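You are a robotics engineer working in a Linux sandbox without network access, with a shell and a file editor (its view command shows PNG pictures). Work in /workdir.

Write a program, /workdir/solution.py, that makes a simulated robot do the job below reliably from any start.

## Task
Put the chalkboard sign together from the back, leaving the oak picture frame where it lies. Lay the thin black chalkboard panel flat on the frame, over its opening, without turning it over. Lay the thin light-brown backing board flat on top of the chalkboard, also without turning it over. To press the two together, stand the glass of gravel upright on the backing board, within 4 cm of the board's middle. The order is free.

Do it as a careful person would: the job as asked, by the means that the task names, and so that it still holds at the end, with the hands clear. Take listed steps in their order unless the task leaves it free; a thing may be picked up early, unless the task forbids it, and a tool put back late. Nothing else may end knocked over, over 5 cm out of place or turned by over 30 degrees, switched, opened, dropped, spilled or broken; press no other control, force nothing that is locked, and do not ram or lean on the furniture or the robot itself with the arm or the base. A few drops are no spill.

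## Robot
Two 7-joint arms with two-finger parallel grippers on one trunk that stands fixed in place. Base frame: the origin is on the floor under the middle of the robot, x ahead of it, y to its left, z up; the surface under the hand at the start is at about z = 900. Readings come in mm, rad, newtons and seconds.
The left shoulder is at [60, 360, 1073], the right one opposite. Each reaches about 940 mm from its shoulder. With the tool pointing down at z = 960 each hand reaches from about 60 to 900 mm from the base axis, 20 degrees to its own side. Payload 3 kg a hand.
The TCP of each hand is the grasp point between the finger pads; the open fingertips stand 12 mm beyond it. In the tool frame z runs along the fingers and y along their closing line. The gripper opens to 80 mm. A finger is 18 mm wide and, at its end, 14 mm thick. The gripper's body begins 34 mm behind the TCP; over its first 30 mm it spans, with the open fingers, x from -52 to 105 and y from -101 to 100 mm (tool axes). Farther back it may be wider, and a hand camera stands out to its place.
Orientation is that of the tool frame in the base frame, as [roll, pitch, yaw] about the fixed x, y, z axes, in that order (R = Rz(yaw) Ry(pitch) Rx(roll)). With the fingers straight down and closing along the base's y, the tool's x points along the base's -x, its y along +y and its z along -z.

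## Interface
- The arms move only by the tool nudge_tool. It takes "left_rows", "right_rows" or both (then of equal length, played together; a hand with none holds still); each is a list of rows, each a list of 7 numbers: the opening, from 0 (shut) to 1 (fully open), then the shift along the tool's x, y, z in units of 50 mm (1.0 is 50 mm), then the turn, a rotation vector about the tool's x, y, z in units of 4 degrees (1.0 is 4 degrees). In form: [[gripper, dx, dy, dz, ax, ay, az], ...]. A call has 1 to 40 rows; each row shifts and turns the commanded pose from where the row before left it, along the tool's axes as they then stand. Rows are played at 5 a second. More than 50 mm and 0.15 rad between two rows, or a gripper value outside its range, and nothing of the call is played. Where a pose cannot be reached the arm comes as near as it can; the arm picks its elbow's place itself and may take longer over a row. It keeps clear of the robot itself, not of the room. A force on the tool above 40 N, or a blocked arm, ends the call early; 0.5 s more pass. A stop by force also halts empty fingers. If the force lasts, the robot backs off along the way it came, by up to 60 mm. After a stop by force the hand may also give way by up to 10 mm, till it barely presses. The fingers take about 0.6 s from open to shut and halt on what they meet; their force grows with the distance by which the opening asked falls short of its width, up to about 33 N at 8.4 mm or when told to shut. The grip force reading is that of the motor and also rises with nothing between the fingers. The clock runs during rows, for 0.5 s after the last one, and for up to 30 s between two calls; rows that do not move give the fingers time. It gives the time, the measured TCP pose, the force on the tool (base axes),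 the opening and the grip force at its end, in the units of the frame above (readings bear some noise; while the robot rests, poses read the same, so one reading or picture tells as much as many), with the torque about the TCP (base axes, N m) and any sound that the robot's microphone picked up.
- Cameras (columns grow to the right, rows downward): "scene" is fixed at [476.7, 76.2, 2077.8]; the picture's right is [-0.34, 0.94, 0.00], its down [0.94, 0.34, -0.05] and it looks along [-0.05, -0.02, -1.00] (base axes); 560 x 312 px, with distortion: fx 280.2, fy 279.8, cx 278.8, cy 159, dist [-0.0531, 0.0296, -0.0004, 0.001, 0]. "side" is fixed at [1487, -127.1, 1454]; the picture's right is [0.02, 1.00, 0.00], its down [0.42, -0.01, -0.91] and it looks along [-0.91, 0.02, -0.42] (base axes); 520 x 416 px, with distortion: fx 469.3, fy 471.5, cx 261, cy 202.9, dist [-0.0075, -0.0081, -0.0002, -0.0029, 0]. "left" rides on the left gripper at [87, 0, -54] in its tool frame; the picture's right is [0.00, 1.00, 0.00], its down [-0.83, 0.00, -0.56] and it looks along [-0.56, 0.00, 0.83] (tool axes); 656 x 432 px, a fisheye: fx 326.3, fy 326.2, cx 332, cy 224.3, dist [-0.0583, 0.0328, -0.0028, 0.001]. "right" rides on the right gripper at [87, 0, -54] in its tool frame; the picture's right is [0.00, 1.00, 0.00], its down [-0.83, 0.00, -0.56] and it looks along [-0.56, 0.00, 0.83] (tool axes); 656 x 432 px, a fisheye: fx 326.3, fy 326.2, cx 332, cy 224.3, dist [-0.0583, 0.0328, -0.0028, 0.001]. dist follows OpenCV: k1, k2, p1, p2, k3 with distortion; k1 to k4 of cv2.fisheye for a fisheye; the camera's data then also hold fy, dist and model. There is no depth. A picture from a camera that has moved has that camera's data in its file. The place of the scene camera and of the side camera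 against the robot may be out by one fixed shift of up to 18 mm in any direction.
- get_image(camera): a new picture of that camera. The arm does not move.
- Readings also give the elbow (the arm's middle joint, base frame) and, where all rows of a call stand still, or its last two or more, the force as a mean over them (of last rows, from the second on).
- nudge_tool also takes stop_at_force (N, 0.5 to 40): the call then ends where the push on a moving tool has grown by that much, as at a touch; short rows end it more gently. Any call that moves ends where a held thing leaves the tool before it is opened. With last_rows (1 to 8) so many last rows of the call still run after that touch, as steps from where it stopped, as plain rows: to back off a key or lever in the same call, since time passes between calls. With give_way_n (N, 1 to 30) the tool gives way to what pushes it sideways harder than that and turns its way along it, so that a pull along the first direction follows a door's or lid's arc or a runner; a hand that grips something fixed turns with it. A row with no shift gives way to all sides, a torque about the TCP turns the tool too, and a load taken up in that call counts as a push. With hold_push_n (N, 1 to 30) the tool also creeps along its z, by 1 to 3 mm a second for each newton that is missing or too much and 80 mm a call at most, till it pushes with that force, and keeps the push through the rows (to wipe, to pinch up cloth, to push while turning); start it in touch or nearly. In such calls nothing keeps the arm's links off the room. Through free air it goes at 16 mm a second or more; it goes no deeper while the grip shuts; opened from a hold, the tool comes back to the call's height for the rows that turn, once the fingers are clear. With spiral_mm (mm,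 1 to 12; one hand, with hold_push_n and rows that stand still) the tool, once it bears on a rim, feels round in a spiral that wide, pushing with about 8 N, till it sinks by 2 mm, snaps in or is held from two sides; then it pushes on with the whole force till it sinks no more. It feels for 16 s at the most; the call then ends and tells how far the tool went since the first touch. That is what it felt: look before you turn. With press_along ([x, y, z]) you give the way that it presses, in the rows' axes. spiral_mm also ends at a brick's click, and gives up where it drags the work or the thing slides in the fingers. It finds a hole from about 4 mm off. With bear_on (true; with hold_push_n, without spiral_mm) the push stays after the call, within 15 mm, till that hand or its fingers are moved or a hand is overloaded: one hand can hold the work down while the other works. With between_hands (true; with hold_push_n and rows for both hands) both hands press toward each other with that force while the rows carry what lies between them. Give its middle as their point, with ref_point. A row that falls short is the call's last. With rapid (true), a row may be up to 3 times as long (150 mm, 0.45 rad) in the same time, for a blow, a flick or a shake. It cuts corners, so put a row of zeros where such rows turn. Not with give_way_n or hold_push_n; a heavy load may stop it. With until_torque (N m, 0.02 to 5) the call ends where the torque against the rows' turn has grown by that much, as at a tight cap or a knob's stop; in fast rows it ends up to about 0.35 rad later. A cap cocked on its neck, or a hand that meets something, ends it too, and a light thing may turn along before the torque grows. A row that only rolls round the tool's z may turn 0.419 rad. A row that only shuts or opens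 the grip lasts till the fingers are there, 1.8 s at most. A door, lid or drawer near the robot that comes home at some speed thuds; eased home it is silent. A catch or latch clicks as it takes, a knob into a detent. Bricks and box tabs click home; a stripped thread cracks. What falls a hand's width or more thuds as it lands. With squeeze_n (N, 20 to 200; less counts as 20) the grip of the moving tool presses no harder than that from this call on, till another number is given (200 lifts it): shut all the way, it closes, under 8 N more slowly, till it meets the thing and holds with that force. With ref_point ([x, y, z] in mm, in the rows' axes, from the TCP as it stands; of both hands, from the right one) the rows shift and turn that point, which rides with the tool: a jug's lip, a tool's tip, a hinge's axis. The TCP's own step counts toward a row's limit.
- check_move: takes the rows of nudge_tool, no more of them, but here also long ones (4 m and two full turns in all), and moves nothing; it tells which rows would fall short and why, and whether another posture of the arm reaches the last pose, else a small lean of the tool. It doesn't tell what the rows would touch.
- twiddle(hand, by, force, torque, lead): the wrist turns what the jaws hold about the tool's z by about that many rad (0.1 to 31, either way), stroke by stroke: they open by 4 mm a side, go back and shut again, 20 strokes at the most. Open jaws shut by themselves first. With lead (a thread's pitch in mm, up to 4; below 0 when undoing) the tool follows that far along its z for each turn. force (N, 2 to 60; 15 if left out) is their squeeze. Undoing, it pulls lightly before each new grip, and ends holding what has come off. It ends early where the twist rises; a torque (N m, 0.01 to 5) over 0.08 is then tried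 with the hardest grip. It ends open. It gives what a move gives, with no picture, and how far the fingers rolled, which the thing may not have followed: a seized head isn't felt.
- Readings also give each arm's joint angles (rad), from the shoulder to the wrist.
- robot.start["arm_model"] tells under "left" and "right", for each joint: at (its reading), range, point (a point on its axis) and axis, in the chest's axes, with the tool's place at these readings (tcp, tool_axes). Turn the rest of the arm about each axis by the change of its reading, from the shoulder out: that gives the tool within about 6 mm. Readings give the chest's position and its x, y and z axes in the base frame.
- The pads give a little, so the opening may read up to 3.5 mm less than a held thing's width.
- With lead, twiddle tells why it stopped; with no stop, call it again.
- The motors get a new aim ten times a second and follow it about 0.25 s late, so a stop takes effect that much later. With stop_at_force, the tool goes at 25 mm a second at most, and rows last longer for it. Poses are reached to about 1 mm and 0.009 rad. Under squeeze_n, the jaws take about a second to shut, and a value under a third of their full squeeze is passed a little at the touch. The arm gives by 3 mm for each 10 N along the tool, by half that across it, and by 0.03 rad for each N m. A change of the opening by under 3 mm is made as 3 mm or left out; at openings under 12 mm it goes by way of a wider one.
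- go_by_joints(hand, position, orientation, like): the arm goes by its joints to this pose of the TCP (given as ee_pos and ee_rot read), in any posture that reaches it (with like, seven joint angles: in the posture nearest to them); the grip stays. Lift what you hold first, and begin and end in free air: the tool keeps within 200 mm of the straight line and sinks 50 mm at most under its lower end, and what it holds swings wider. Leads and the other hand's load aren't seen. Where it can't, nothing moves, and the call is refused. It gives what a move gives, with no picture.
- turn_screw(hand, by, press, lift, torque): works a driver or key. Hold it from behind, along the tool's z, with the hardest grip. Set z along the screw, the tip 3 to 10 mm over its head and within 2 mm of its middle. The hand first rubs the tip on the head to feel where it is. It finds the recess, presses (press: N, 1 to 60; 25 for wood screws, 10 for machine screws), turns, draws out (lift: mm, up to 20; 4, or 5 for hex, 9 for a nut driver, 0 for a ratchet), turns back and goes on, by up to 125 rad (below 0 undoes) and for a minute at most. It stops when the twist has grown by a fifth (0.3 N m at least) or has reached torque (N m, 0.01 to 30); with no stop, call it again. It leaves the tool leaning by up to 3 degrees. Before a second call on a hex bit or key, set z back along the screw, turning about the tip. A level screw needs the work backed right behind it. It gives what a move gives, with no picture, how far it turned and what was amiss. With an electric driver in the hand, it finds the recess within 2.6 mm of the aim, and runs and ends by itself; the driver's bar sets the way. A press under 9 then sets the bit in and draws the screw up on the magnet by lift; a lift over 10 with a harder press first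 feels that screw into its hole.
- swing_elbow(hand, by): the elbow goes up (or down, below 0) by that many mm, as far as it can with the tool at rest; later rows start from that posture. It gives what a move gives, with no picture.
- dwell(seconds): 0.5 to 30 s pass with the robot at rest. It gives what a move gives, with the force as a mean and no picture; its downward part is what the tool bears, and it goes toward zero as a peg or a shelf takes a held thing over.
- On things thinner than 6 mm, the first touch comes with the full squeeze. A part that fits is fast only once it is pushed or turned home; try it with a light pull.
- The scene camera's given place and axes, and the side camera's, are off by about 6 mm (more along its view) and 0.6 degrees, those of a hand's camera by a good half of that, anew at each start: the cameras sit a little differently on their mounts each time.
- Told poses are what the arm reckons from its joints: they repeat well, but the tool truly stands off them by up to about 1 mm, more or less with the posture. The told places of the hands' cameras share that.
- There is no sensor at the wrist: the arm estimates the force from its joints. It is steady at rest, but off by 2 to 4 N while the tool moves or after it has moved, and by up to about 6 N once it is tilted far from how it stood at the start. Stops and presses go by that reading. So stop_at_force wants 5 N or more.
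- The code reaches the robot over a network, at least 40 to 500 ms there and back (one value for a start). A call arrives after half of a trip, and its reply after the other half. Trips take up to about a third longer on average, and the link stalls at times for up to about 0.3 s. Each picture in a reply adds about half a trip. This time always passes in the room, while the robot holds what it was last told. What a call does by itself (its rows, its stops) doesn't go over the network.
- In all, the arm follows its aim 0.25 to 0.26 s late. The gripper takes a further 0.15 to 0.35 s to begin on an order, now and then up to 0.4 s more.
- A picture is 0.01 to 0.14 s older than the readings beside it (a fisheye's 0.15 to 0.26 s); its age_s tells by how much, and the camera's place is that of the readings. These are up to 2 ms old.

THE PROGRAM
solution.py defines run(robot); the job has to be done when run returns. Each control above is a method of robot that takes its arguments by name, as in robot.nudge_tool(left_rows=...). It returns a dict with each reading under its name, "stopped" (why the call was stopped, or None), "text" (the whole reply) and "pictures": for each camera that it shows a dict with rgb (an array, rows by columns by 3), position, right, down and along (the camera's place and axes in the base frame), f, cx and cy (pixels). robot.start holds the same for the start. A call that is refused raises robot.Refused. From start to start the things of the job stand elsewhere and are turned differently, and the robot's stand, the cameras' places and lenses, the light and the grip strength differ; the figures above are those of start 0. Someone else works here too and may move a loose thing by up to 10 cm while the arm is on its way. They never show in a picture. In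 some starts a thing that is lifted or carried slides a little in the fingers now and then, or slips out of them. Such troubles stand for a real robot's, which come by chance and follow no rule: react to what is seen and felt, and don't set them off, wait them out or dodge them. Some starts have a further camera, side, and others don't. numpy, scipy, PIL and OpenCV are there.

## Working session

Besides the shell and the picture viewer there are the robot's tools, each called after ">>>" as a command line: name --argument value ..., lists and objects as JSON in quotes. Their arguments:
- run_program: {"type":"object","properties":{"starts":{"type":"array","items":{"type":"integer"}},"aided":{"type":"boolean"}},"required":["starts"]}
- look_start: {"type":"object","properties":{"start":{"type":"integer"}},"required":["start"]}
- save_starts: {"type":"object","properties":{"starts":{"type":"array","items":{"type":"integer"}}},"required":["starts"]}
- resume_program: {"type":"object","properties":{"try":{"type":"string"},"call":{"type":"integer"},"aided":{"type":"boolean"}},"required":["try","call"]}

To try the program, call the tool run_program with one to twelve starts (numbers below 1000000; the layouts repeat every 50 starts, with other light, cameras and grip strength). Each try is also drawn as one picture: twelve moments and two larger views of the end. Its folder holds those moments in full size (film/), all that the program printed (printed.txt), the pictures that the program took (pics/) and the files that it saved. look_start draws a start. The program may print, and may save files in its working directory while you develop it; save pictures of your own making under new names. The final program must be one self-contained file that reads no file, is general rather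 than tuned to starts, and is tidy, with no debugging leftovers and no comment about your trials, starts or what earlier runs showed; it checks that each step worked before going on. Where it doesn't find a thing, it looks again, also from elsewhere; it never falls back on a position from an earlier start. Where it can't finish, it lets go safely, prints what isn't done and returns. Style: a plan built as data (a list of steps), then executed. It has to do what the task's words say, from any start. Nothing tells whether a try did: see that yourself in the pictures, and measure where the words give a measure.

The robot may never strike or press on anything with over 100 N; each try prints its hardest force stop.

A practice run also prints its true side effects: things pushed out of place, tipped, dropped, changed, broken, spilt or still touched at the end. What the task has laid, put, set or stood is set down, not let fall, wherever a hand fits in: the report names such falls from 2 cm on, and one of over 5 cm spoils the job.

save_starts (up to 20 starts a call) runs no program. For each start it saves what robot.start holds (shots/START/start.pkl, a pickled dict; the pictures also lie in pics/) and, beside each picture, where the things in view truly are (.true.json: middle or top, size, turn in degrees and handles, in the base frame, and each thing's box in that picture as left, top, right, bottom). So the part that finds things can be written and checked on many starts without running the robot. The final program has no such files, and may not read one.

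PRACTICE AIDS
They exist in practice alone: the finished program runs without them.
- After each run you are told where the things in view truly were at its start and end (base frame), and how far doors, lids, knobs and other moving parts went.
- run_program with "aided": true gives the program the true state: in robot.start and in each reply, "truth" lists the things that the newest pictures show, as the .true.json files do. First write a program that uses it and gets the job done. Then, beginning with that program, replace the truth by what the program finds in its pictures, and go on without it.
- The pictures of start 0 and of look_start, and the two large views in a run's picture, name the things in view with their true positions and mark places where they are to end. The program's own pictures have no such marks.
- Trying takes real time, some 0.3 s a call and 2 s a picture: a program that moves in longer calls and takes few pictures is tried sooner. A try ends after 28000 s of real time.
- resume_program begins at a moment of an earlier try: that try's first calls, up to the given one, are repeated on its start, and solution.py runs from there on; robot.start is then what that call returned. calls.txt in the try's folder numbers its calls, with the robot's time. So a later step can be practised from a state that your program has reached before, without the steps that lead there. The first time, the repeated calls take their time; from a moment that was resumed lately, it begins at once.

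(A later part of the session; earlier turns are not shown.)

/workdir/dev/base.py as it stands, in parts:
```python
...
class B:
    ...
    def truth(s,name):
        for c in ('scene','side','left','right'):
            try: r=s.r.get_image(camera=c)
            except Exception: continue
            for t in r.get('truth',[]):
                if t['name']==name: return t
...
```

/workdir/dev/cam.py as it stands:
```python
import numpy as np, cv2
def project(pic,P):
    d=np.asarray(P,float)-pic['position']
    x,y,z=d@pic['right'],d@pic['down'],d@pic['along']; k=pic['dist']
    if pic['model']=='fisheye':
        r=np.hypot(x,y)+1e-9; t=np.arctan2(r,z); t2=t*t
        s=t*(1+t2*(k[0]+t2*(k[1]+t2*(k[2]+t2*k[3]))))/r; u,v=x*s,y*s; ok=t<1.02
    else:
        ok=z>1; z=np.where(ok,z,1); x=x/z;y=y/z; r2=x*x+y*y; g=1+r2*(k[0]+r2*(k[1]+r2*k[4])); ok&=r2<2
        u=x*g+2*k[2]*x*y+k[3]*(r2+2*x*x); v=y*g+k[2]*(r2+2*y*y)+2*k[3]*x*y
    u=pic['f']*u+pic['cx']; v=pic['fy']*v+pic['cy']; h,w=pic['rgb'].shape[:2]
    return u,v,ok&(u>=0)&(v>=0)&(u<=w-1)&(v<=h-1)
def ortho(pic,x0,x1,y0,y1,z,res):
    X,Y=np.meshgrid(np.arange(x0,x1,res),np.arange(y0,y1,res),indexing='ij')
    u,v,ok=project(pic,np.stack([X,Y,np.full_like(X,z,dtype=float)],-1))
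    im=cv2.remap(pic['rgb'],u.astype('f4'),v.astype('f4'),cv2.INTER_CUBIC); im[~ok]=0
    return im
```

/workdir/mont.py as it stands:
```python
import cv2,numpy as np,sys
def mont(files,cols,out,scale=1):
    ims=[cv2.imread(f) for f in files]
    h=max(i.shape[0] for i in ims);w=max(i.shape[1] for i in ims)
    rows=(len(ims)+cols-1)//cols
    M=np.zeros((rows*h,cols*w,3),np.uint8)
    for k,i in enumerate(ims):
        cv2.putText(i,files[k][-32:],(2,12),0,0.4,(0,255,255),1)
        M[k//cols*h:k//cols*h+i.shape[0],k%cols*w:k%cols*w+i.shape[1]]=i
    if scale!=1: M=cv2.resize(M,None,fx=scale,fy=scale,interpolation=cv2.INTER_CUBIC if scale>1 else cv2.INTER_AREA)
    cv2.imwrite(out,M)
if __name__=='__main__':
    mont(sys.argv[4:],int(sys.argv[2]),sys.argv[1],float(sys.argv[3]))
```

>>> run_program --starts '[0,1,5,6,8,15,16,20,21,23,26,29]' --aided true

```text
start 0: the program ran to its end; ended at 15 s after 11 calls; force stops 0; side effects: none; picture: runs/008_start0/film.png
truly, at the start (base frame, mm): chalkboard panel middle [483.0, 349.0, 901.0], turned -88.0 degrees; oak picture frame middle [530.0, 0.0, 921.0], turned 0.0 degrees; backing board middle [470.0, -400.0, 901.0], turned -180.0 degrees; glass of gravel middle [818.0, 54.0, 950.0], turned 143.0 degrees; cotton rag middle [667.0, -472.0, 907.0], its own corners [[623.0, -385.0, 907.0], [632.0, -588.0, 909.0], [744.0, -560.0, 901.0], [693.0, -358.0, 901.0]], 44% lying open; cordless glue gun middle [793.0, 293.0, 1025.0], turned -14.0 degrees; glue gun trigger middle [771.0, 298.0, 1038.0], slid to -0.0 (shut 0.0, open 14.0); battery pack middle [746.0, 304.0, 923.0], turned -14.0 degrees; lettering sheet middle [855.0, -462.0, 900.0], its own corners [[719.0, -349.0, 900.0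], [712.0, -565.0, 900.0], [991.0, -574.0, 900.0], [998.0, -359.0, 900.0]], 100% lying open; masking tape middle [600.0, -695.0, 912.0], turned -70.0 degrees; chalk marker middle [689.0, -670.0, 908.0], turned 2.0 degrees
truly, at the end (base frame, mm): chalkboard panel middle [483.0, 349.0, 901.0], turned -88.0 degrees; oak picture frame middle [530.0, 0.0, 921.0], turned 0.0 degrees; backing board middle [470.0, -400.0, 901.0], turned -180.0 degrees; glass of gravel middle [818.0, 54.0, 950.0], turned 143.0 degrees; cordless glue gun middle [793.0, 293.0, 1025.0], turned -14.0 degrees; glue gun trigger middle [771.0, 298.0, 1038.0], slid to -0.0 (shut 0.0, open 14.0)
truly, parts that move: glue gun trigger slides from 0 (shut) to 14 (open) mm: -0 at the start, -0 to -0 on the way, -0 at the end
[0.876, 0.637, -0.239, 0.51, -0.147, 2.211, -0.979]
[0.23, 0.197, 0.36, 1.325, 0.75, 1.672, 0.52] [484.4, 74.9, 1330.7]

start 1: the program ran to its end; ended at 17 s after 11 calls; force stops 0; side effects: none; picture: runs/008_start1/film.png
truly, at the start (base frame, mm): chalkboard panel middle [441.0, 397.0, 901.0], turned -7.0 degrees; oak picture frame middle [452.0, -21.0, 921.0], turned -3.0 degrees; backing board middle [420.0, -400.0, 901.0], turned -180.0 degrees; glass of gravel middle [907.0, -74.0, 950.0], turned -109.0 degrees; cotton rag middle [617.0, -472.0, 907.0], its own corners [[573.0, -385.0, 907.0], [582.0, -588.0, 909.0], [694.0, -560.0, 901.0], [643.0, -358.0, 901.0]], 44% lying open; glue gun switch middle [704.0, 329.0, 1088.0], slid to 11.0 (shut 0.0, open 11.0); cordless glue gun middle [743.0, 293.0, 1025.0], turned -14.0 degrees; glue gun trigger middle [721.0, 298.0, 1038.0], slid to -0.0 (shut 0.0, open 14.0); masking tape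 middle [550.0, -695.0, 912.0], turned -70.0 degrees; chalk marker middle [639.0, -670.0, 908.0], turned 2.0 degrees; lettering sheet middle [805.0, -462.0, 900.0], its own corners [[669.0, -349.0, 900.0], [662.0, -565.0, 900.0], [941.0, -574.0, 900.0], [948.0, -359.0, 900.0]], 100% lying open; battery pack middle [696.0, 304.0, 923.0], turned -14.0 degrees; pencil middle [665.0, -685.0, 904.0], turned 86.0 degrees; berry sprig middle [392.0, -751.0, 912.0], turned -20.0 degrees; marker cap middle [643.0, -723.0, 909.0], turned 2.0 degrees
truly, at the end (base frame, mm): chalkboard panel middle [441.0, 397.0, 901.0], turned -7.0 degrees; oak picture frame middle [452.0, -21.0, 921.0], turned -3.0 degrees; backing board middle [420.0, -400.0, 901.0], turned -180.0 degrees; glass of gravel middle [907.0, -74.0, 950.0], turned -109.0 degrees; glue gun switch middle [704.0, 329.0, 1088.0], slid to 11.0 (shut 0.0, open 11.0); cordless glue gun middle [743.0, 293.0, 1025.0], turned -14.0 degrees; glue gun trigger middle [721.0, 298.0, 1038.0], slid to -0.0 (shut 0.0, open 14.0)
truly, parts that move: glue gun switch slides from 0 (shut) to 11 (open) mm: 11 at the start, 11 to 11 on the way, 11 at the end; glue gun trigger slides from 0 (shut) to 14 (open) mm: -0 at the start, -0 to -0 on the way, -0 at the end
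[0.543, 0.353, 0.501, 1.0, -0.386, 2.094, -0.679]
[0.185, 0.206, 0.415, 1.318, 0.735, 1.67, 0.527] [484.8, 74.5, 1331.1]

start 5: the program ran to its end; ended at 17 s after 11 calls; force stops 0; side effects: none; picture: runs/008_start5/film.png
truly, at the start (base frame, mm): chalkboard panel middle [370.0, 410.0, 901.0], turned 0.0 degrees; oak picture frame middle [390.0, 26.0, 921.0], turned -176.0 degrees; backing board middle [370.0, -400.0, 901.0], turned 180.0 degrees; glass of gravel middle [785.0, -124.0, 950.0], turned 139.0 degrees; cotton rag middle [567.0, -472.0, 907.0], its own corners [[523.0, -385.0, 907.0], [532.0, -588.0, 909.0], [644.0, -560.0, 901.0], [593.0, -358.0, 901.0]], 44% lying open; lettering sheet middle [755.0, -462.0, 900.0], its own corners [[619.0, -350.0, 900.0], [612.0, -565.0, 900.0], [891.0, -575.0, 900.0], [898.0, -359.0, 900.0]], 100% lying open; chalk marker middle [589.0, -670.0, 908.0], turned 2.0 degrees; masking tape middle [500.0, -695.0, 912.0], turned -70.0 degrees; cordless glue gun middle [693.0, 292.0, 1025.0], turned -14.0 degrees; glue gun trigger middle [671.0, 298.0, 1038.0], slid to -0.0 (shut 0.0, open 14.0)
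truly, at the end (base frame, mm): chalkboard panel middle [370.0, 410.0, 901.0], turned 0.0 degrees; oak picture frame middle [390.0, 26.0, 921.0], turned -176.0 degrees; backing board middle [370.0, -400.0, 901.0], turned 180.0 degrees; glass of gravel middle [785.0, -124.0, 950.0], turned 139.0 degrees; cordless glue gun middle [693.0, 292.0, 1025.0], turned -14.0 degrees; glue gun trigger middle [671.0, 298.0, 1038.0], slid to -0.0 (shut 0.0, open 14.0)
truly, parts that move: glue gun trigger slides from 0 (shut) to 14 (open) mm: -0 at the start, -0 to -0 on the way, -0 at the end; glue gun switch slides from 0 (shut) to 11 (open) mm: 11 at the start, 11 to 11 on the way, 11 at the end
[0.691, 0.01, 0.236, 1.431, -0.22, 1.965, -0.709]
[0.264, 0.194, 0.316, 1.325, 0.759, 1.674, 0.515] [486.1, 73.2, 1331.3]

start 6: the program ran to its end; ended at 16 s after 11 calls; force stops 0; side effects: none; picture: runs/008_start6/film.png
truly, at the start (base frame, mm): chalkboard panel middle [391.0, 434.0, 901.0], turned 86.0 degrees; oak picture frame middle [430.0, 0.0, 921.0], turned 0.0 degrees; backing board middle [370.0, -400.0, 901.0], turned -180.0 degrees; glass of gravel middle [622.0, -273.0, 950.0], turned -157.0 degrees; cordless glue gun middle [693.0, 293.0, 1025.0], turned -14.0 degrees; glue gun trigger middle [671.0, 298.0, 1038.0], slid to -0.0 (shut 0.0, open 14.0); cotton rag middle [567.0, -472.0, 907.0], its own corners [[523.0, -385.0, 907.0], [532.0, -588.0, 909.0], [644.0, -560.0, 901.0], [593.0, -358.0, 901.0]], 44% lying open; battery pack middle [646.0, 304.0, 923.0], turned -14.0 degrees; lettering sheet middle [755.0, -462.0, 900.0], its own corners [[619.0, -349.0, 900.0], [612.0, -565.0, 900.0], [891.0, -574.0, 900.0], [898.0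, -359.0, 900.0]], 100% lying open; chalk marker middle [589.0, -670.0, 908.0], turned 2.0 degrees; masking tape middle [500.0, -695.0, 912.0], turned -70.0 degrees
truly, at the end (base frame, mm): chalkboard panel middle [391.0, 434.0, 901.0], turned 86.0 degrees; oak picture frame middle [430.0, 0.0, 921.0], turned 0.0 degrees; backing board middle [370.0, -400.0, 901.0], turned -180.0 degrees; glass of gravel middle [622.0, -273.0, 950.0], turned -157.0 degrees; cordless glue gun middle [693.0, 293.0, 1025.0], turned -14.0 degrees; glue gun trigger middle [671.0, 298.0, 1038.0], slid to -0.0 (shut 0.0, open 14.0)
truly, parts that move: glue gun trigger slides from 0 (shut) to 14 (open) mm: -0 at the start, -0 to -0 on the way, -0 at the end
[0.749, 0.188, 0.182, 1.203, -0.262, 2.018, -0.721]
[0.323, 0.183, 0.243, 1.339, 0.777, 1.681, 0.503] [484.1, 72.3, 1328.8]

start 8: the program ran to its end; ended at 15 s after 11 calls; force stops 0; side effects: none; picture: runs/008_start8/film.png
truly, at the start (base frame, mm): chalkboard panel middle [434.0, 365.0, 901.0], turned 93.0 degrees; oak picture frame middle [444.0, -8.0, 921.0], turned -3.0 degrees; backing board middle [420.0, -400.0, 901.0], turned -180.0 degrees; glass of gravel middle [736.0, 134.0, 950.0], turned -104.0 degrees; cordless glue gun middle [743.0, 293.0, 1025.0], turned -14.0 degrees; glue gun trigger middle [721.0, 298.0, 1038.0], slid to -0.0 (shut 0.0, open 14.0); battery pack middle [696.0, 304.0, 923.0], turned -14.0 degrees; cotton rag middle [617.0, -472.0, 907.0], its own corners [[573.0, -385.0, 907.0], [582.0, -588.0, 909.0], [694.0, -560.0, 901.0], [643.0, -358.0, 901.0]], 44% lying open; lettering sheet middle [805.0, -462.0, 900.0], its own corners [[669.0, -349.0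, 900.0], [662.0, -565.0, 900.0], [941.0, -574.0, 900.0], [948.0, -359.0, 900.0]], 100% lying open; chalk marker middle [639.0, -670.0, 908.0], turned 2.0 degrees; masking tape middle [550.0, -695.0, 912.0], turned -70.0 degrees; small foam pumpkin middle [780.0, 522.0, 921.0], turned -90.0 degrees; pencil middle [665.0, -685.0, 904.0], turned 86.0 degrees; marker cap middle [643.0, -723.0, 909.0], turned 2.0 degrees; silk dahlia middle [744.0, -690.0, 921.0], turned -70.0 degrees; staple gun lever middle [932.0, -346.0, 911.0], turned to -0.0 degrees (shut 0.0, open 25.0)
truly, at the end (base frame, mm): chalkboard panel middle [434.0, 365.0, 901.0], turned 93.0 degrees; oak picture frame middle [444.0, -8.0, 921.0], turned -3.0 degrees; backing board middle [420.0, -400.0, 901.0], turned -180.0 degrees; glass of gravel middle [736.0, 134.0, 950.0], turned -104.0 degrees; cordless glue gun middle [743.0, 293.0, 1025.0], turned -14.0 degrees; glue gun trigger middle [721.0, 298.0, 1038.0], slid to -0.0 (shut 0.0, open 14.0)
truly, parts that move: glue gun trigger slides from 0 (shut) to 14 (open) mm: -0 at the start, -0 to -0 on the way, -0 at the end; staple gun lever turns from 0 (shut) to 25 (open) degrees: -0 at the start, -0 to -0 on the way, -0 at the end
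[0.546, 0.265, 0.445, 1.114, -0.335, 2.056, -0.696]
[0.199, 0.197, 0.394, 1.326, 0.745, 1.67, 0.52] [484.1, 73.7, 1331.7]

start 15: the program ran to its end; ended at 16 s after 11 calls; force stops 0; side effects: none; picture: runs/008_start15/film.png
truly, at the start (base frame, mm): chalkboard panel middle [408.0, 535.0, 901.0], turned 2.0 degrees; oak picture frame middle [578.0, 55.0, 921.0], turned 86.0 degrees; backing board middle [420.0, -350.0, 901.0], turned 180.0 degrees; glass of gravel middle [889.0, 110.0, 950.0], turned -171.0 degrees; glue gun switch middle [704.0, 379.0, 1088.0], slid to 11.0 (shut 0.0, open 11.0); cordless glue gun middle [743.0, 342.0, 1025.0], turned -14.0 degrees; glue gun trigger middle [721.0, 348.0, 1038.0], slid to -0.0 (shut 0.0, open 14.0); cotton rag middle [617.0, -422.0, 907.0], its own corners [[573.0, -335.0, 907.0], [582.0, -538.0, 909.0], [694.0, -510.0, 901.0], [643.0, -308.0, 901.0]], 44% lying open; battery pack middle [696.0, 354.0, 923.0], turned -14.0 degrees; lettering sheet middle [805.0, -412.0, 900.0], its own corners [[669.0, -300.0, 900.0], [662.0, -515.0, 900.0], [941.0, -525.0, 900.0], [948.0, -309.0, 900.0]], 100% lying open; staple gun lever middle [932.0, -296.0, 911.0], turned to -0.0 degrees (shut 0.0, open 25.0); chalk marker middle [639.0, -620.0, 908.0], turned 2.0 degrees; staple gun middle [1004.0, -288.0, 911.0], turned -90.0 degrees
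truly, at the end (base frame, mm): chalkboard panel middle [408.0, 535.0, 901.0], turned 2.0 degrees; oak picture frame middle [578.0, 55.0, 921.0], turned 86.0 degrees; backing board middle [420.0, -350.0, 901.0], turned 180.0 degrees; glass of gravel middle [889.0, 110.0, 950.0], turned -171.0 degrees; glue gun switch middle [704.0, 379.0, 1088.0], slid to 11.0 (shut 0.0, open 11.0); cordless glue gun middle [743.0, 342.0, 1025.0], turned -14.0 degrees; glue gun trigger middle [721.0, 348.0, 1038.0], slid to -0.0 (shut 0.0, open 14.0)
truly, parts that move: glue gun switch slides from 0 (shut) to 11 (open) mm: 11 at the start, 11 to 11 on the way, 11 at the end; glue gun trigger slides from 0 (shut) to 14 (open) mm: -0 at the start, -0 to -0 on the way, -0 at the end; staple gun lever turns from 0 (shut) to 25 (open) degrees: -0 at the start, -0 to -0 on the way, -0 at the end
[0.122, 0.637, 0.141, 0.468, 0.115, 2.063, 0.222]
[0.178, 0.194, 0.419, 1.337, 0.744, 1.665, 0.524] [482.8, 73.6, 1330.4]

start 16: the program ran to its end; ended at 13 s after 11 calls; force stops 0; side effects: none; picture: runs/008_start16/film.png
truly, at the start (base frame, mm): chalkboard panel middle [505.0, 422.0, 901.0], turned -179.0 degrees; oak picture frame middle [534.0, -22.0, 921.0], turned -73.0 degrees; backing board middle [470.0, -400.0, 901.0], turned -180.0 degrees; glass of gravel middle [877.0, 7.0, 950.0], turned -96.0 degrees; cordless glue gun middle [793.0, 293.0, 1025.0], turned -14.0 degrees; glue gun trigger middle [771.0, 298.0, 1038.0], slid to -0.0 (shut 0.0, open 14.0); cotton rag middle [667.0, -472.0, 907.0], its own corners [[623.0, -385.0, 907.0], [632.0, -588.0, 909.0], [744.0, -560.0, 901.0], [693.0, -358.0, 901.0]], 44% lying open; battery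 pack middle [746.0, 304.0, 923.0], turned -14.0 degrees; chalk marker middle [689.0, -670.0, 908.0], turned 2.0 degrees; masking tape middle [600.0, -695.0, 912.0], turned -70.0 degrees; lettering sheet middle [855.0, -462.0, 900.0], its own corners [[719.0, -349.0, 900.0], [712.0, -565.0, 900.0], [991.0, -574.0, 900.0], [998.0, -359.0, 900.0]], 100% lying open; pencil middle [715.0, -685.0, 904.0], turned 86.0 degrees; marker cap middle [693.0, -723.0, 909.0], turned 2.0 degrees; berry sprig middle [442.0, -751.0, 912.0], turned -20.0 degrees; silk dahlia middle [794.0, -690.0, 921.0], turned -70.0 degrees
truly, at the end (base frame, mm): chalkboard panel middle [505.0, 422.0, 901.0], turned -179.0 degrees; oak picture frame middle [534.0, -22.0, 921.0], turned -73.0 degrees; backing board middle [470.0, -400.0, 901.0], turned -180.0 degrees; glass of gravel middle [877.0, 7.0, 950.0], turned -96.0 degrees; cordless glue gun middle [793.0, 293.0, 1025.0], turned -14.0 degrees; glue gun trigger middle [771.0, 298.0, 1038.0], slid to -0.0 (shut 0.0, open 14.0)
truly, parts that move: glue gun trigger slides from 0 (shut) to 14 (open) mm: -0 at the start, -0 to -0 on the way, -0 at the end
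[0.063, 0.611, 0.281, 0.529, 0.037, 2.035, 0.237]
[0.192, 0.201, 0.401, 1.321, 0.745, 1.677, 0.525] [483.9, 73.3, 1332.2]

start 20: the program ran to its end; ended at 19 s after 11 calls; force stops 0; side effects: none; picture: runs/008_start20/film.png
truly, at the start (base frame, mm): chalkboard panel middle [459.0, 370.0, 901.0], turned 172.0 degrees; oak picture frame middle [626.0, 5.0, 921.0], turned 90.0 degrees; backing board middle [420.0, -400.0, 901.0], turned -180.0 degrees; glass of gravel middle [924.0, -164.0, 950.0], turned 23.0 degrees; cotton rag middle [617.0, -472.0, 907.0], its own corners [[573.0, -385.0, 907.0], [582.0, -588.0, 909.0], [694.0, -560.0, 901.0], [643.0, -358.0, 901.0]], 44% lying open; glue gun switch middle [704.0, 329.0, 1088.0], slid to 11.0 (shut 0.0, open 11.0); cordless glue gun middle [743.0, 293.0, 1025.0], turned -14.0 degrees; glue gun trigger middle [721.0, 298.0, 1038.0], slid to -0.0 (shut 0.0, open 14.0); lettering sheet middle [805.0, -462.0, 900.0], its own corners [[669.0, -349.0, 900.0], [662.0, -565.0, 900.0], [941.0, -574.0, 900.0], [948.0, -359.0, 900.0]], 100% lying open; battery pack middle [696.0, 304.0, 923.0], turned -14.0 degrees; chalk marker middle [639.0, -670.0, 908.0], turned 2.0 degrees; masking tape middle [550.0, -695.0, 912.0], turned -70.0 degrees; pencil middle [665.0, -685.0, 904.0], turned 86.0 degrees; marker cap middle [643.0, -723.0, 909.0], turned 2.0 degrees; silk dahlia middle [744.0, -690.0, 921.0], turned -70.0 degrees; staple gun lever middle [932.0, -346.0, 911.0], turned to -0.0 degrees (shut 0.0, open 25.0)
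truly, at the end (base frame, mm): chalkboard panel middle [459.0, 370.0, 901.0], turned 172.0 degrees; oak picture frame middle [626.0, 5.0, 921.0], turned 90.0 degrees; backing board middle [420.0, -400.0, 901.0], turned -180.0 degrees; glass of gravel middle [924.0, -164.0, 950.0], turned 23.0 degrees; glue gun switch middle [704.0, 329.0, 1088.0], slid to 11.0 (shut 0.0, open 11.0); cordless glue gun middle [743.0, 293.0, 1025.0], turned -14.0 degrees; glue gun trigger middle [721.0, 298.0, 1038.0], slid to -0.0 (shut 0.0, open 14.0)
truly, parts that move: glue gun switch slides from 0 (shut) to 11 (open) mm: 11 at the start, 11 to 11 on the way, 11 at the end; glue gun trigger slides from 0 (shut) to 14 (open) mm: -0 at the start, -0 to -0 on the way, -0 at the end; staple gun lever turns from 0 (shut) to 25 (open) degrees: -0 at the start, -0 to -0 on the way, -0 at the end
[0.199, 0.611, -0.021, 0.515, 0.202, 2.054, 0.143]
[0.244, 0.201, 0.337, 1.316, 0.756, 1.684, 0.522] [486.3, 72.3, 1331.7]

start 21: the program ran to its end; ended at 17 s after 11 calls; force stops 0; side effects: none; picture: runs/008_start21/film.png
truly, at the start (base frame, mm): chalkboard panel middle [353.0, 486.0, 901.0], turned 179.0 degrees; oak picture frame middle [425.0, 75.0, 921.0], turned 88.0 degrees; backing board middle [370.0, -350.0, 901.0], turned 180.0 degrees; glass of gravel middle [908.0, 22.0, 950.0], turned -5.0 degrees; cordless glue gun middle [693.0, 342.0, 1025.0], turned -14.0 degrees; glue gun trigger middle [671.0, 348.0, 1038.0], slid to -0.0 (shut 0.0, open 14.0); battery pack middle [646.0, 354.0, 923.0], turned -14.0 degrees; cotton rag middle [567.0, -422.0, 907.0], its own corners [[523.0, -335.0, 907.0], [532.0, -538.0, 909.0], [644.0, -510.0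, 901.0], [593.0, -308.0, 901.0]], 44% lying open; lettering sheet middle [755.0, -412.0, 900.0], its own corners [[619.0, -300.0, 900.0], [612.0, -515.0, 900.0], [891.0, -525.0, 900.0], [898.0, -309.0, 900.0]], 100% lying open
truly, at the end (base frame, mm): chalkboard panel middle [353.0, 486.0, 901.0], turned 179.0 degrees; oak picture frame middle [425.0, 75.0, 921.0], turned 88.0 degrees; backing board middle [370.0, -350.0, 901.0], turned 180.0 degrees; glass of gravel middle [908.0, 22.0, 950.0], turned -5.0 degrees; cordless glue gun middle [693.0, 342.0, 1025.0], turned -14.0 degrees; glue gun trigger middle [671.0, 348.0, 1038.0], slid to -0.0 (shut 0.0, open 14.0); battery pack middle [646.0, 354.0, 923.0], turned -14.0 degrees
truly, parts that move: glue gun trigger slides from 0 (shut) to 14 (open) mm: -0 at the start, -0 to -0 on the way, -0 at the end
[0.307, -0.049, 0.489, 1.503, -0.225, 1.918, -0.826]
[-0.003, 0.222, 0.641, 1.328, 0.693, 1.644, 0.546] [485.4, 73.3, 1333.0]

start 23: the program ran to its end; ended at 18 s after 11 calls; force stops 0; side effects: none; picture: runs/008_start23/film.png
truly, at the start (base frame, mm): chalkboard panel middle [389.0, 396.0, 901.0], turned -178.0 degrees; oak picture frame middle [416.0, -63.0, 921.0], turned -83.0 degrees; backing board middle [355.0, -466.0, 901.0], turned 2.0 degrees; glass of gravel middle [591.0, -330.0, 950.0], turned 48.0 degrees; cotton rag middle [567.0, -522.0, 907.0], its own corners [[523.0, -435.0, 907.0], [532.0, -638.0, 909.0], [644.0, -610.0, 901.0], [593.0, -408.0, 901.0]], 44% lying open; cordless glue gun middle [693.0, 243.0, 1025.0], turned -14.0 degrees; glue gun trigger middle [671.0, 248.0, 1038.0], slid to -0.0 (shut 0.0, open 14.0); glue gun switch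 middle [654.0, 279.0, 1088.0], slid to 11.0 (shut 0.0, open 11.0); battery pack middle [646.0, 254.0, 923.0], turned -14.0 degrees; masking tape middle [500.0, -745.0, 912.0], turned -70.0 degrees; chalk marker middle [589.0, -720.0, 908.0], turned 2.0 degrees; berry sprig middle [342.0, -801.0, 912.0], turned -20.0 degrees; pencil middle [615.0, -735.0, 904.0], turned 86.0 degrees; marker cap middle [593.0, -773.0, 909.0], turned 2.0 degrees; lettering sheet middle [755.0, -512.0, 900.0], its own corners [[619.0, -399.0, 900.0], [612.0, -615.0, 900.0], [891.0, -624.0, 900.0], [898.0, -409.0, 900.0]], 100% lying open
truly, at the end (base frame, mm): chalkboard panel middle [389.0, 396.0, 901.0], turned -178.0 degrees; oak picture frame middle [416.0, -63.0, 921.0], turned -83.0 degrees; backing board middle [355.0, -466.0, 901.0], turned 2.0 degrees; glass of gravel middle [591.0, -330.0, 950.0], turned 48.0 degrees; glue gun switch middle [654.0, 279.0, 1088.0], slid to 11.0 (shut 0.0, open 11.0); cordless glue gun middle [693.0, 243.0, 1025.0], turned -14.0 degrees; glue gun trigger middle [671.0, 248.0, 1038.0], slid to -0.0 (shut 0.0, open 14.0); acorn middle [595.0, 562.0, 911.0], turned -171.0 degrees
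truly, parts that move: glue gun trigger slides from 0 (shut) to 14 (open) mm: -0 at the start, -0 to -0 on the way, -0 at the end; glue gun switch slides from 0 (shut) to 11 (open) mm: 11 at the start, 11 to 11 on the way, 11 at the end
[0.349, 0.609, 1.215, 0.871, -0.761, 2.269, -0.412]
[0.164, 0.201, 0.438, 1.33, 0.735, 1.66, 0.527] [485.4, 74.3, 1330.5]

start 26: the program ran to its end; ended at 13 s after 11 calls; force stops 0; side effects: none; picture: runs/008_start26/film.png
truly, at the start (base frame, mm): chalkboard panel middle [400.0, 446.0, 901.0], turned -7.0 degrees; oak picture frame middle [582.0, 28.0, 921.0], turned -85.0 degrees; backing board middle [370.0, -350.0, 901.0], turned 180.0 degrees; glass of gravel middle [902.0, -33.0, 950.0], turned 52.0 degrees; glue gun trigger middle [671.0, 348.0, 1038.0], slid to -0.0 (shut 0.0, open 14.0); cordless glue gun middle [693.0, 342.0, 1025.0], turned -14.0 degrees; cotton rag middle [567.0, -422.0, 907.0], its own corners [[523.0, -335.0, 907.0], [532.0, -538.0, 909.0], [644.0, -510.0, 901.0], [593.0, -308.0, 901.0]], 44% lying open; battery pack middle [646.0, 354.0, 923.0], turned -14.0 degrees; lettering sheet middle [755.0, -412.0, 900.0], its own corners [[619.0, -300.0, 900.0], [612.0, -515.0, 900.0], [891.0, -525.0, 900.0], [898.0, -309.0, 900.0]], 100% lying open; chalk marker middle [589.0, -620.0, 908.0], turned 2.0 degrees; staple gun lever middle [882.0, -296.0, 911.0], turned to -0.0 degrees (shut 0.0, open 25.0); masking tape middle [500.0, -645.0, 912.0], turned -70.0 degrees; pencil middle [615.0, -636.0, 904.0], turned 86.0 degrees
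truly, at the end (base frame, mm): chalkboard panel middle [400.0, 446.0, 901.0], turned -7.0 degrees; oak picture frame middle [582.0, 28.0, 921.0], turned -85.0 degrees; backing board middle [370.0, -350.0, 901.0], turned 180.0 degrees; glass of gravel middle [902.0, -33.0, 950.0], turned 52.0 degrees; cordless glue gun middle [693.0, 342.0, 1025.0], turned -14.0 degrees; glue gun trigger middle [671.0, 348.0, 1038.0], slid to -0.0 (shut 0.0, open 14.0); battery pack middle [646.0, 354.0, 923.0], turned -14.0 degrees
truly, parts that move: glue gun trigger slides from 0 (shut) to 14 (open) mm: -0 at the start, -0 to -0 on the way, -0 at the end; staple gun lever turns from 0 (shut) to 25 (open) degrees: -0 at the start, -0 to -0 on the way, -0 at the end
[0.124, 0.63, 0.134, 0.487, 0.117, 2.053, 0.218]
[0.232, 0.194, 0.351, 1.332, 0.756, 1.674, 0.517] [485.2, 72.8, 1329.9]

start 29: the program ran to its end; ended at 16 s after 11 calls; force stops 0; side effects: none; picture: runs/008_start29/film.png
truly, at the start (base frame, mm): chalkboard panel middle [420.0, 410.0, 901.0], turned 0.0 degrees; oak picture frame middle [631.0, -13.0, 921.0], turned -177.0 degrees; backing board middle [420.0, -400.0, 901.0], turned 180.0 degrees; glass of gravel middle [899.0, -178.0, 950.0], turned -19.0 degrees; cordless glue gun middle [743.0, 292.0, 1025.0], turned -14.0 degrees; glue gun trigger middle [721.0, 298.0, 1038.0], slid to -0.0 (shut 0.0, open 14.0); cotton rag middle [617.0, -472.0, 907.0], its own corners [[573.0, -385.0, 907.0], [582.0, -588.0, 909.0], [694.0, -560.0, 901.0], [643.0, -358.0, 901.0]], 44% lying open; battery pack middle [696.0, 304.0, 923.0], turned -14.0 degrees; masking tape middle [550.0, -695.0, 912.0], turned -70.0 degrees; chalk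 marker middle [639.0, -670.0, 908.0], turned 2.0 degrees
truly, at the end (base frame, mm): chalkboard panel middle [420.0, 410.0, 901.0], turned 0.0 degrees; oak picture frame middle [631.0, -13.0, 921.0], turned -177.0 degrees; backing board middle [420.0, -400.0, 901.0], turned 180.0 degrees; glass of gravel middle [899.0, -178.0, 950.0], turned -19.0 degrees; cordless glue gun middle [743.0, 292.0, 1025.0], turned -14.0 degrees; glue gun trigger middle [721.0, 298.0, 1038.0], slid to -0.0 (shut 0.0, open 14.0)
truly, parts that move: glue gun trigger slides from 0 (shut) to 14 (open) mm: -0 at the start, -0 to -0 on the way, -0 at the end
[-0.089, 0.696, 0.791, 0.478, -0.325, 2.073, 0.323]
[0.169, 0.202, 0.431, 1.328, 0.737, 1.667, 0.522] [484.2, 74.5, 1330.0]
```

```bash
cd /workdir; cd runs; python3 ../mont.py ../v/a.png 3 0.9 008_start{5,20}/{L1,R1,L2,R2,L3,R3}.png
```

```text
(no output)
```

View /workdir/v/a.png

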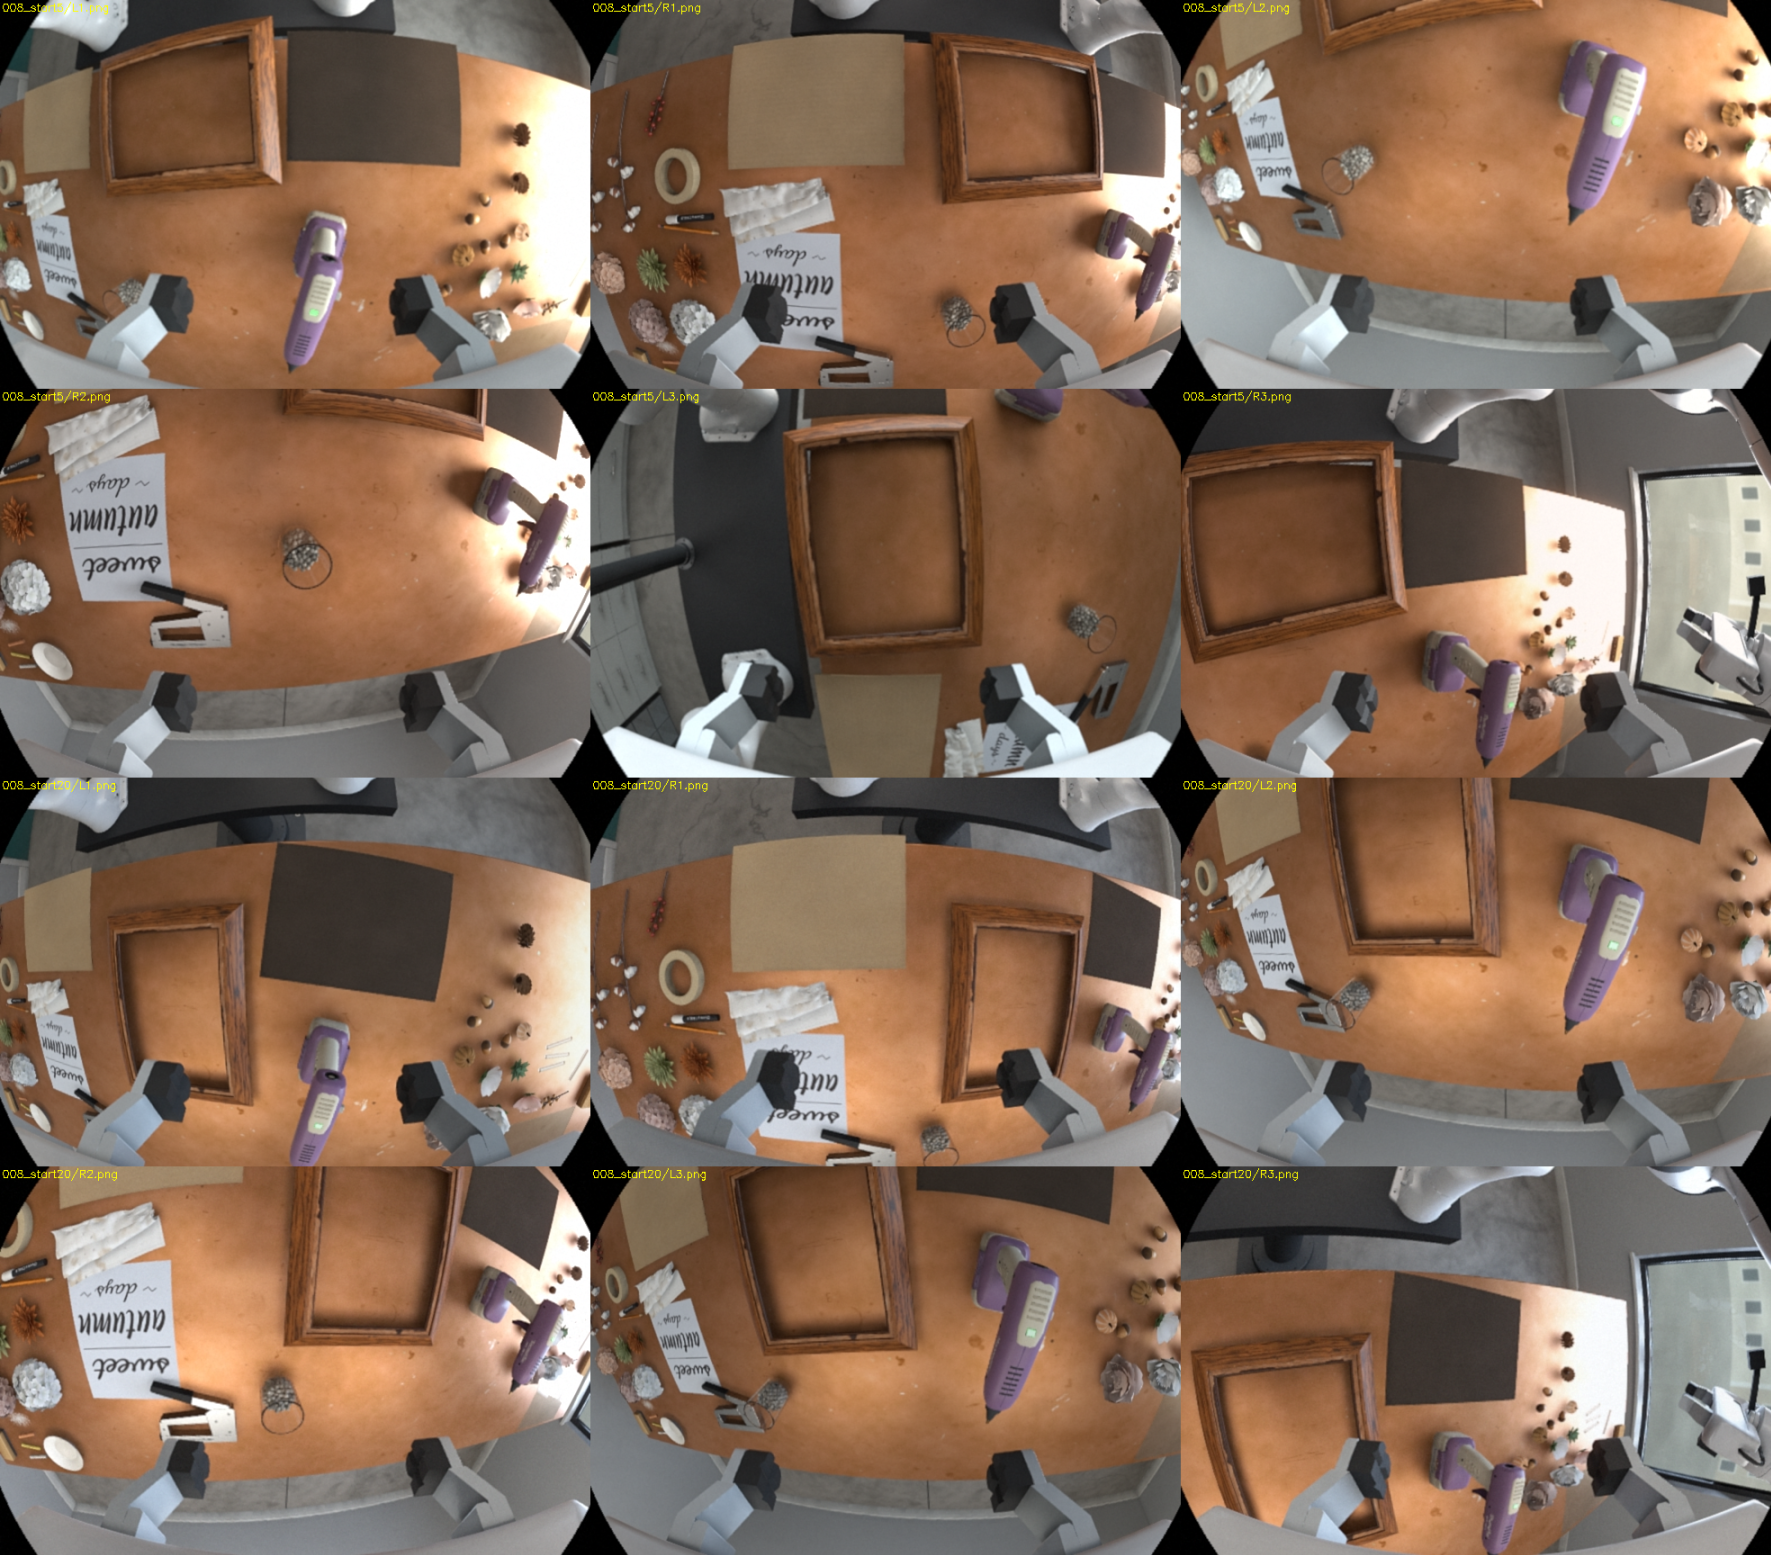

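```bash
cd /workdir; cat > dev/study2.py <<'E'
import sys;sys.path.insert(0,'dev')
from cam import *; import pickle,glob
np.set_printoptions(precision=2,suppress=True,linewidth=160)
def feat(c):
    l=np.log(c.astype(float)+6); return np.stack([l[...,0]-l[...,1],l[...,1]-l[...,2],l[...,1]],-1)
def samp(p,P):
    u,v,ok=project(p,P); return cv2.remap(p['rgb'],u.astype('f4'),v.astype('f4'),cv2.INTER_LINEAR),ok
res={}
for d in sorted(glob.glob('runs/008_*')):
    T={t['name']:t for t in pickle.load(open(d+'/truth.pkl','rb'))}
    for n in('L1','R1','R3','L2','R2'):
        p,_=pickle.load(open(f'{d}/{n}.pkl','rb'))
        for name,off,h in(('chalkboard panel',0,90),('backing board',0,90),('oak picture frame',0,70),('glass of gravel',0,8)):
            if name not in T: continue
            c=np.array(T[name]['centre']); g=np.linspace(-h,h,15); X,Y=np.meshgrid(g+c[0],g+c[1])
            im,ok=samp(p,np.stack([X,Y,X*0+(930 if h==8 else 902)],-1))
            if ok.mean()>0.9 and (h!=8 or n[1]=='2') and (h==8 or n[1]!='2'): res.setdefault(name,[]).append(np.median(feat(im[ok]),0))
for k,v in res.items(): print(k,len(v),np.percentile(v,[0,10,50,90,100],axis=0).T)
rows=[]
for d in sorted(glob.glob('runs/008_*'))[:6]:
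    T={t['name']:t for t in pickle.load(open(d+'/truth.pkl','rb'))}; c=T['oak picture frame']['centre']
    for n in('L1','R1'):
        p,_=pickle.load(open(f'{d}/{n}.pkl','rb'))
        rows.append(ortho(p,c[0]-240,c[0]+240,c[1]-240,c[1]+240,936,1.1)[...,::-1])
cv2.imwrite('v/a.png',np.vstack([np.hstack(rows[i:i+4]) for i in(0,4,8)]))
E
python3 dev/study2.py
```

```text
chalkboard panel 36 [[0.08 0.11 0.13 0.18 0.21]
 [0.03 0.05 0.08 0.13 0.15]
 [3.87 4.08 4.36 4.61 4.75]]
backing board 24 [[0.09 0.12 0.14 0.19 0.2 ]
 [0.17 0.18 0.22 0.25 0.28]
 [4.42 4.75 4.86 5.01 5.09]]
oak picture frame 36 [[0.32 0.35 0.39 0.44 0.45]
 [0.29 0.32 0.38 0.43 0.45]
 [3.93 4.41 4.65 4.83 4.92]]
glass of gravel 24 [[-0.01  0.01  0.03  0.09  0.12]
 [ 0.01  0.01  0.05  0.08  0.13]
 [ 4.36  4.54  4.74  5.03  5.14]]
```

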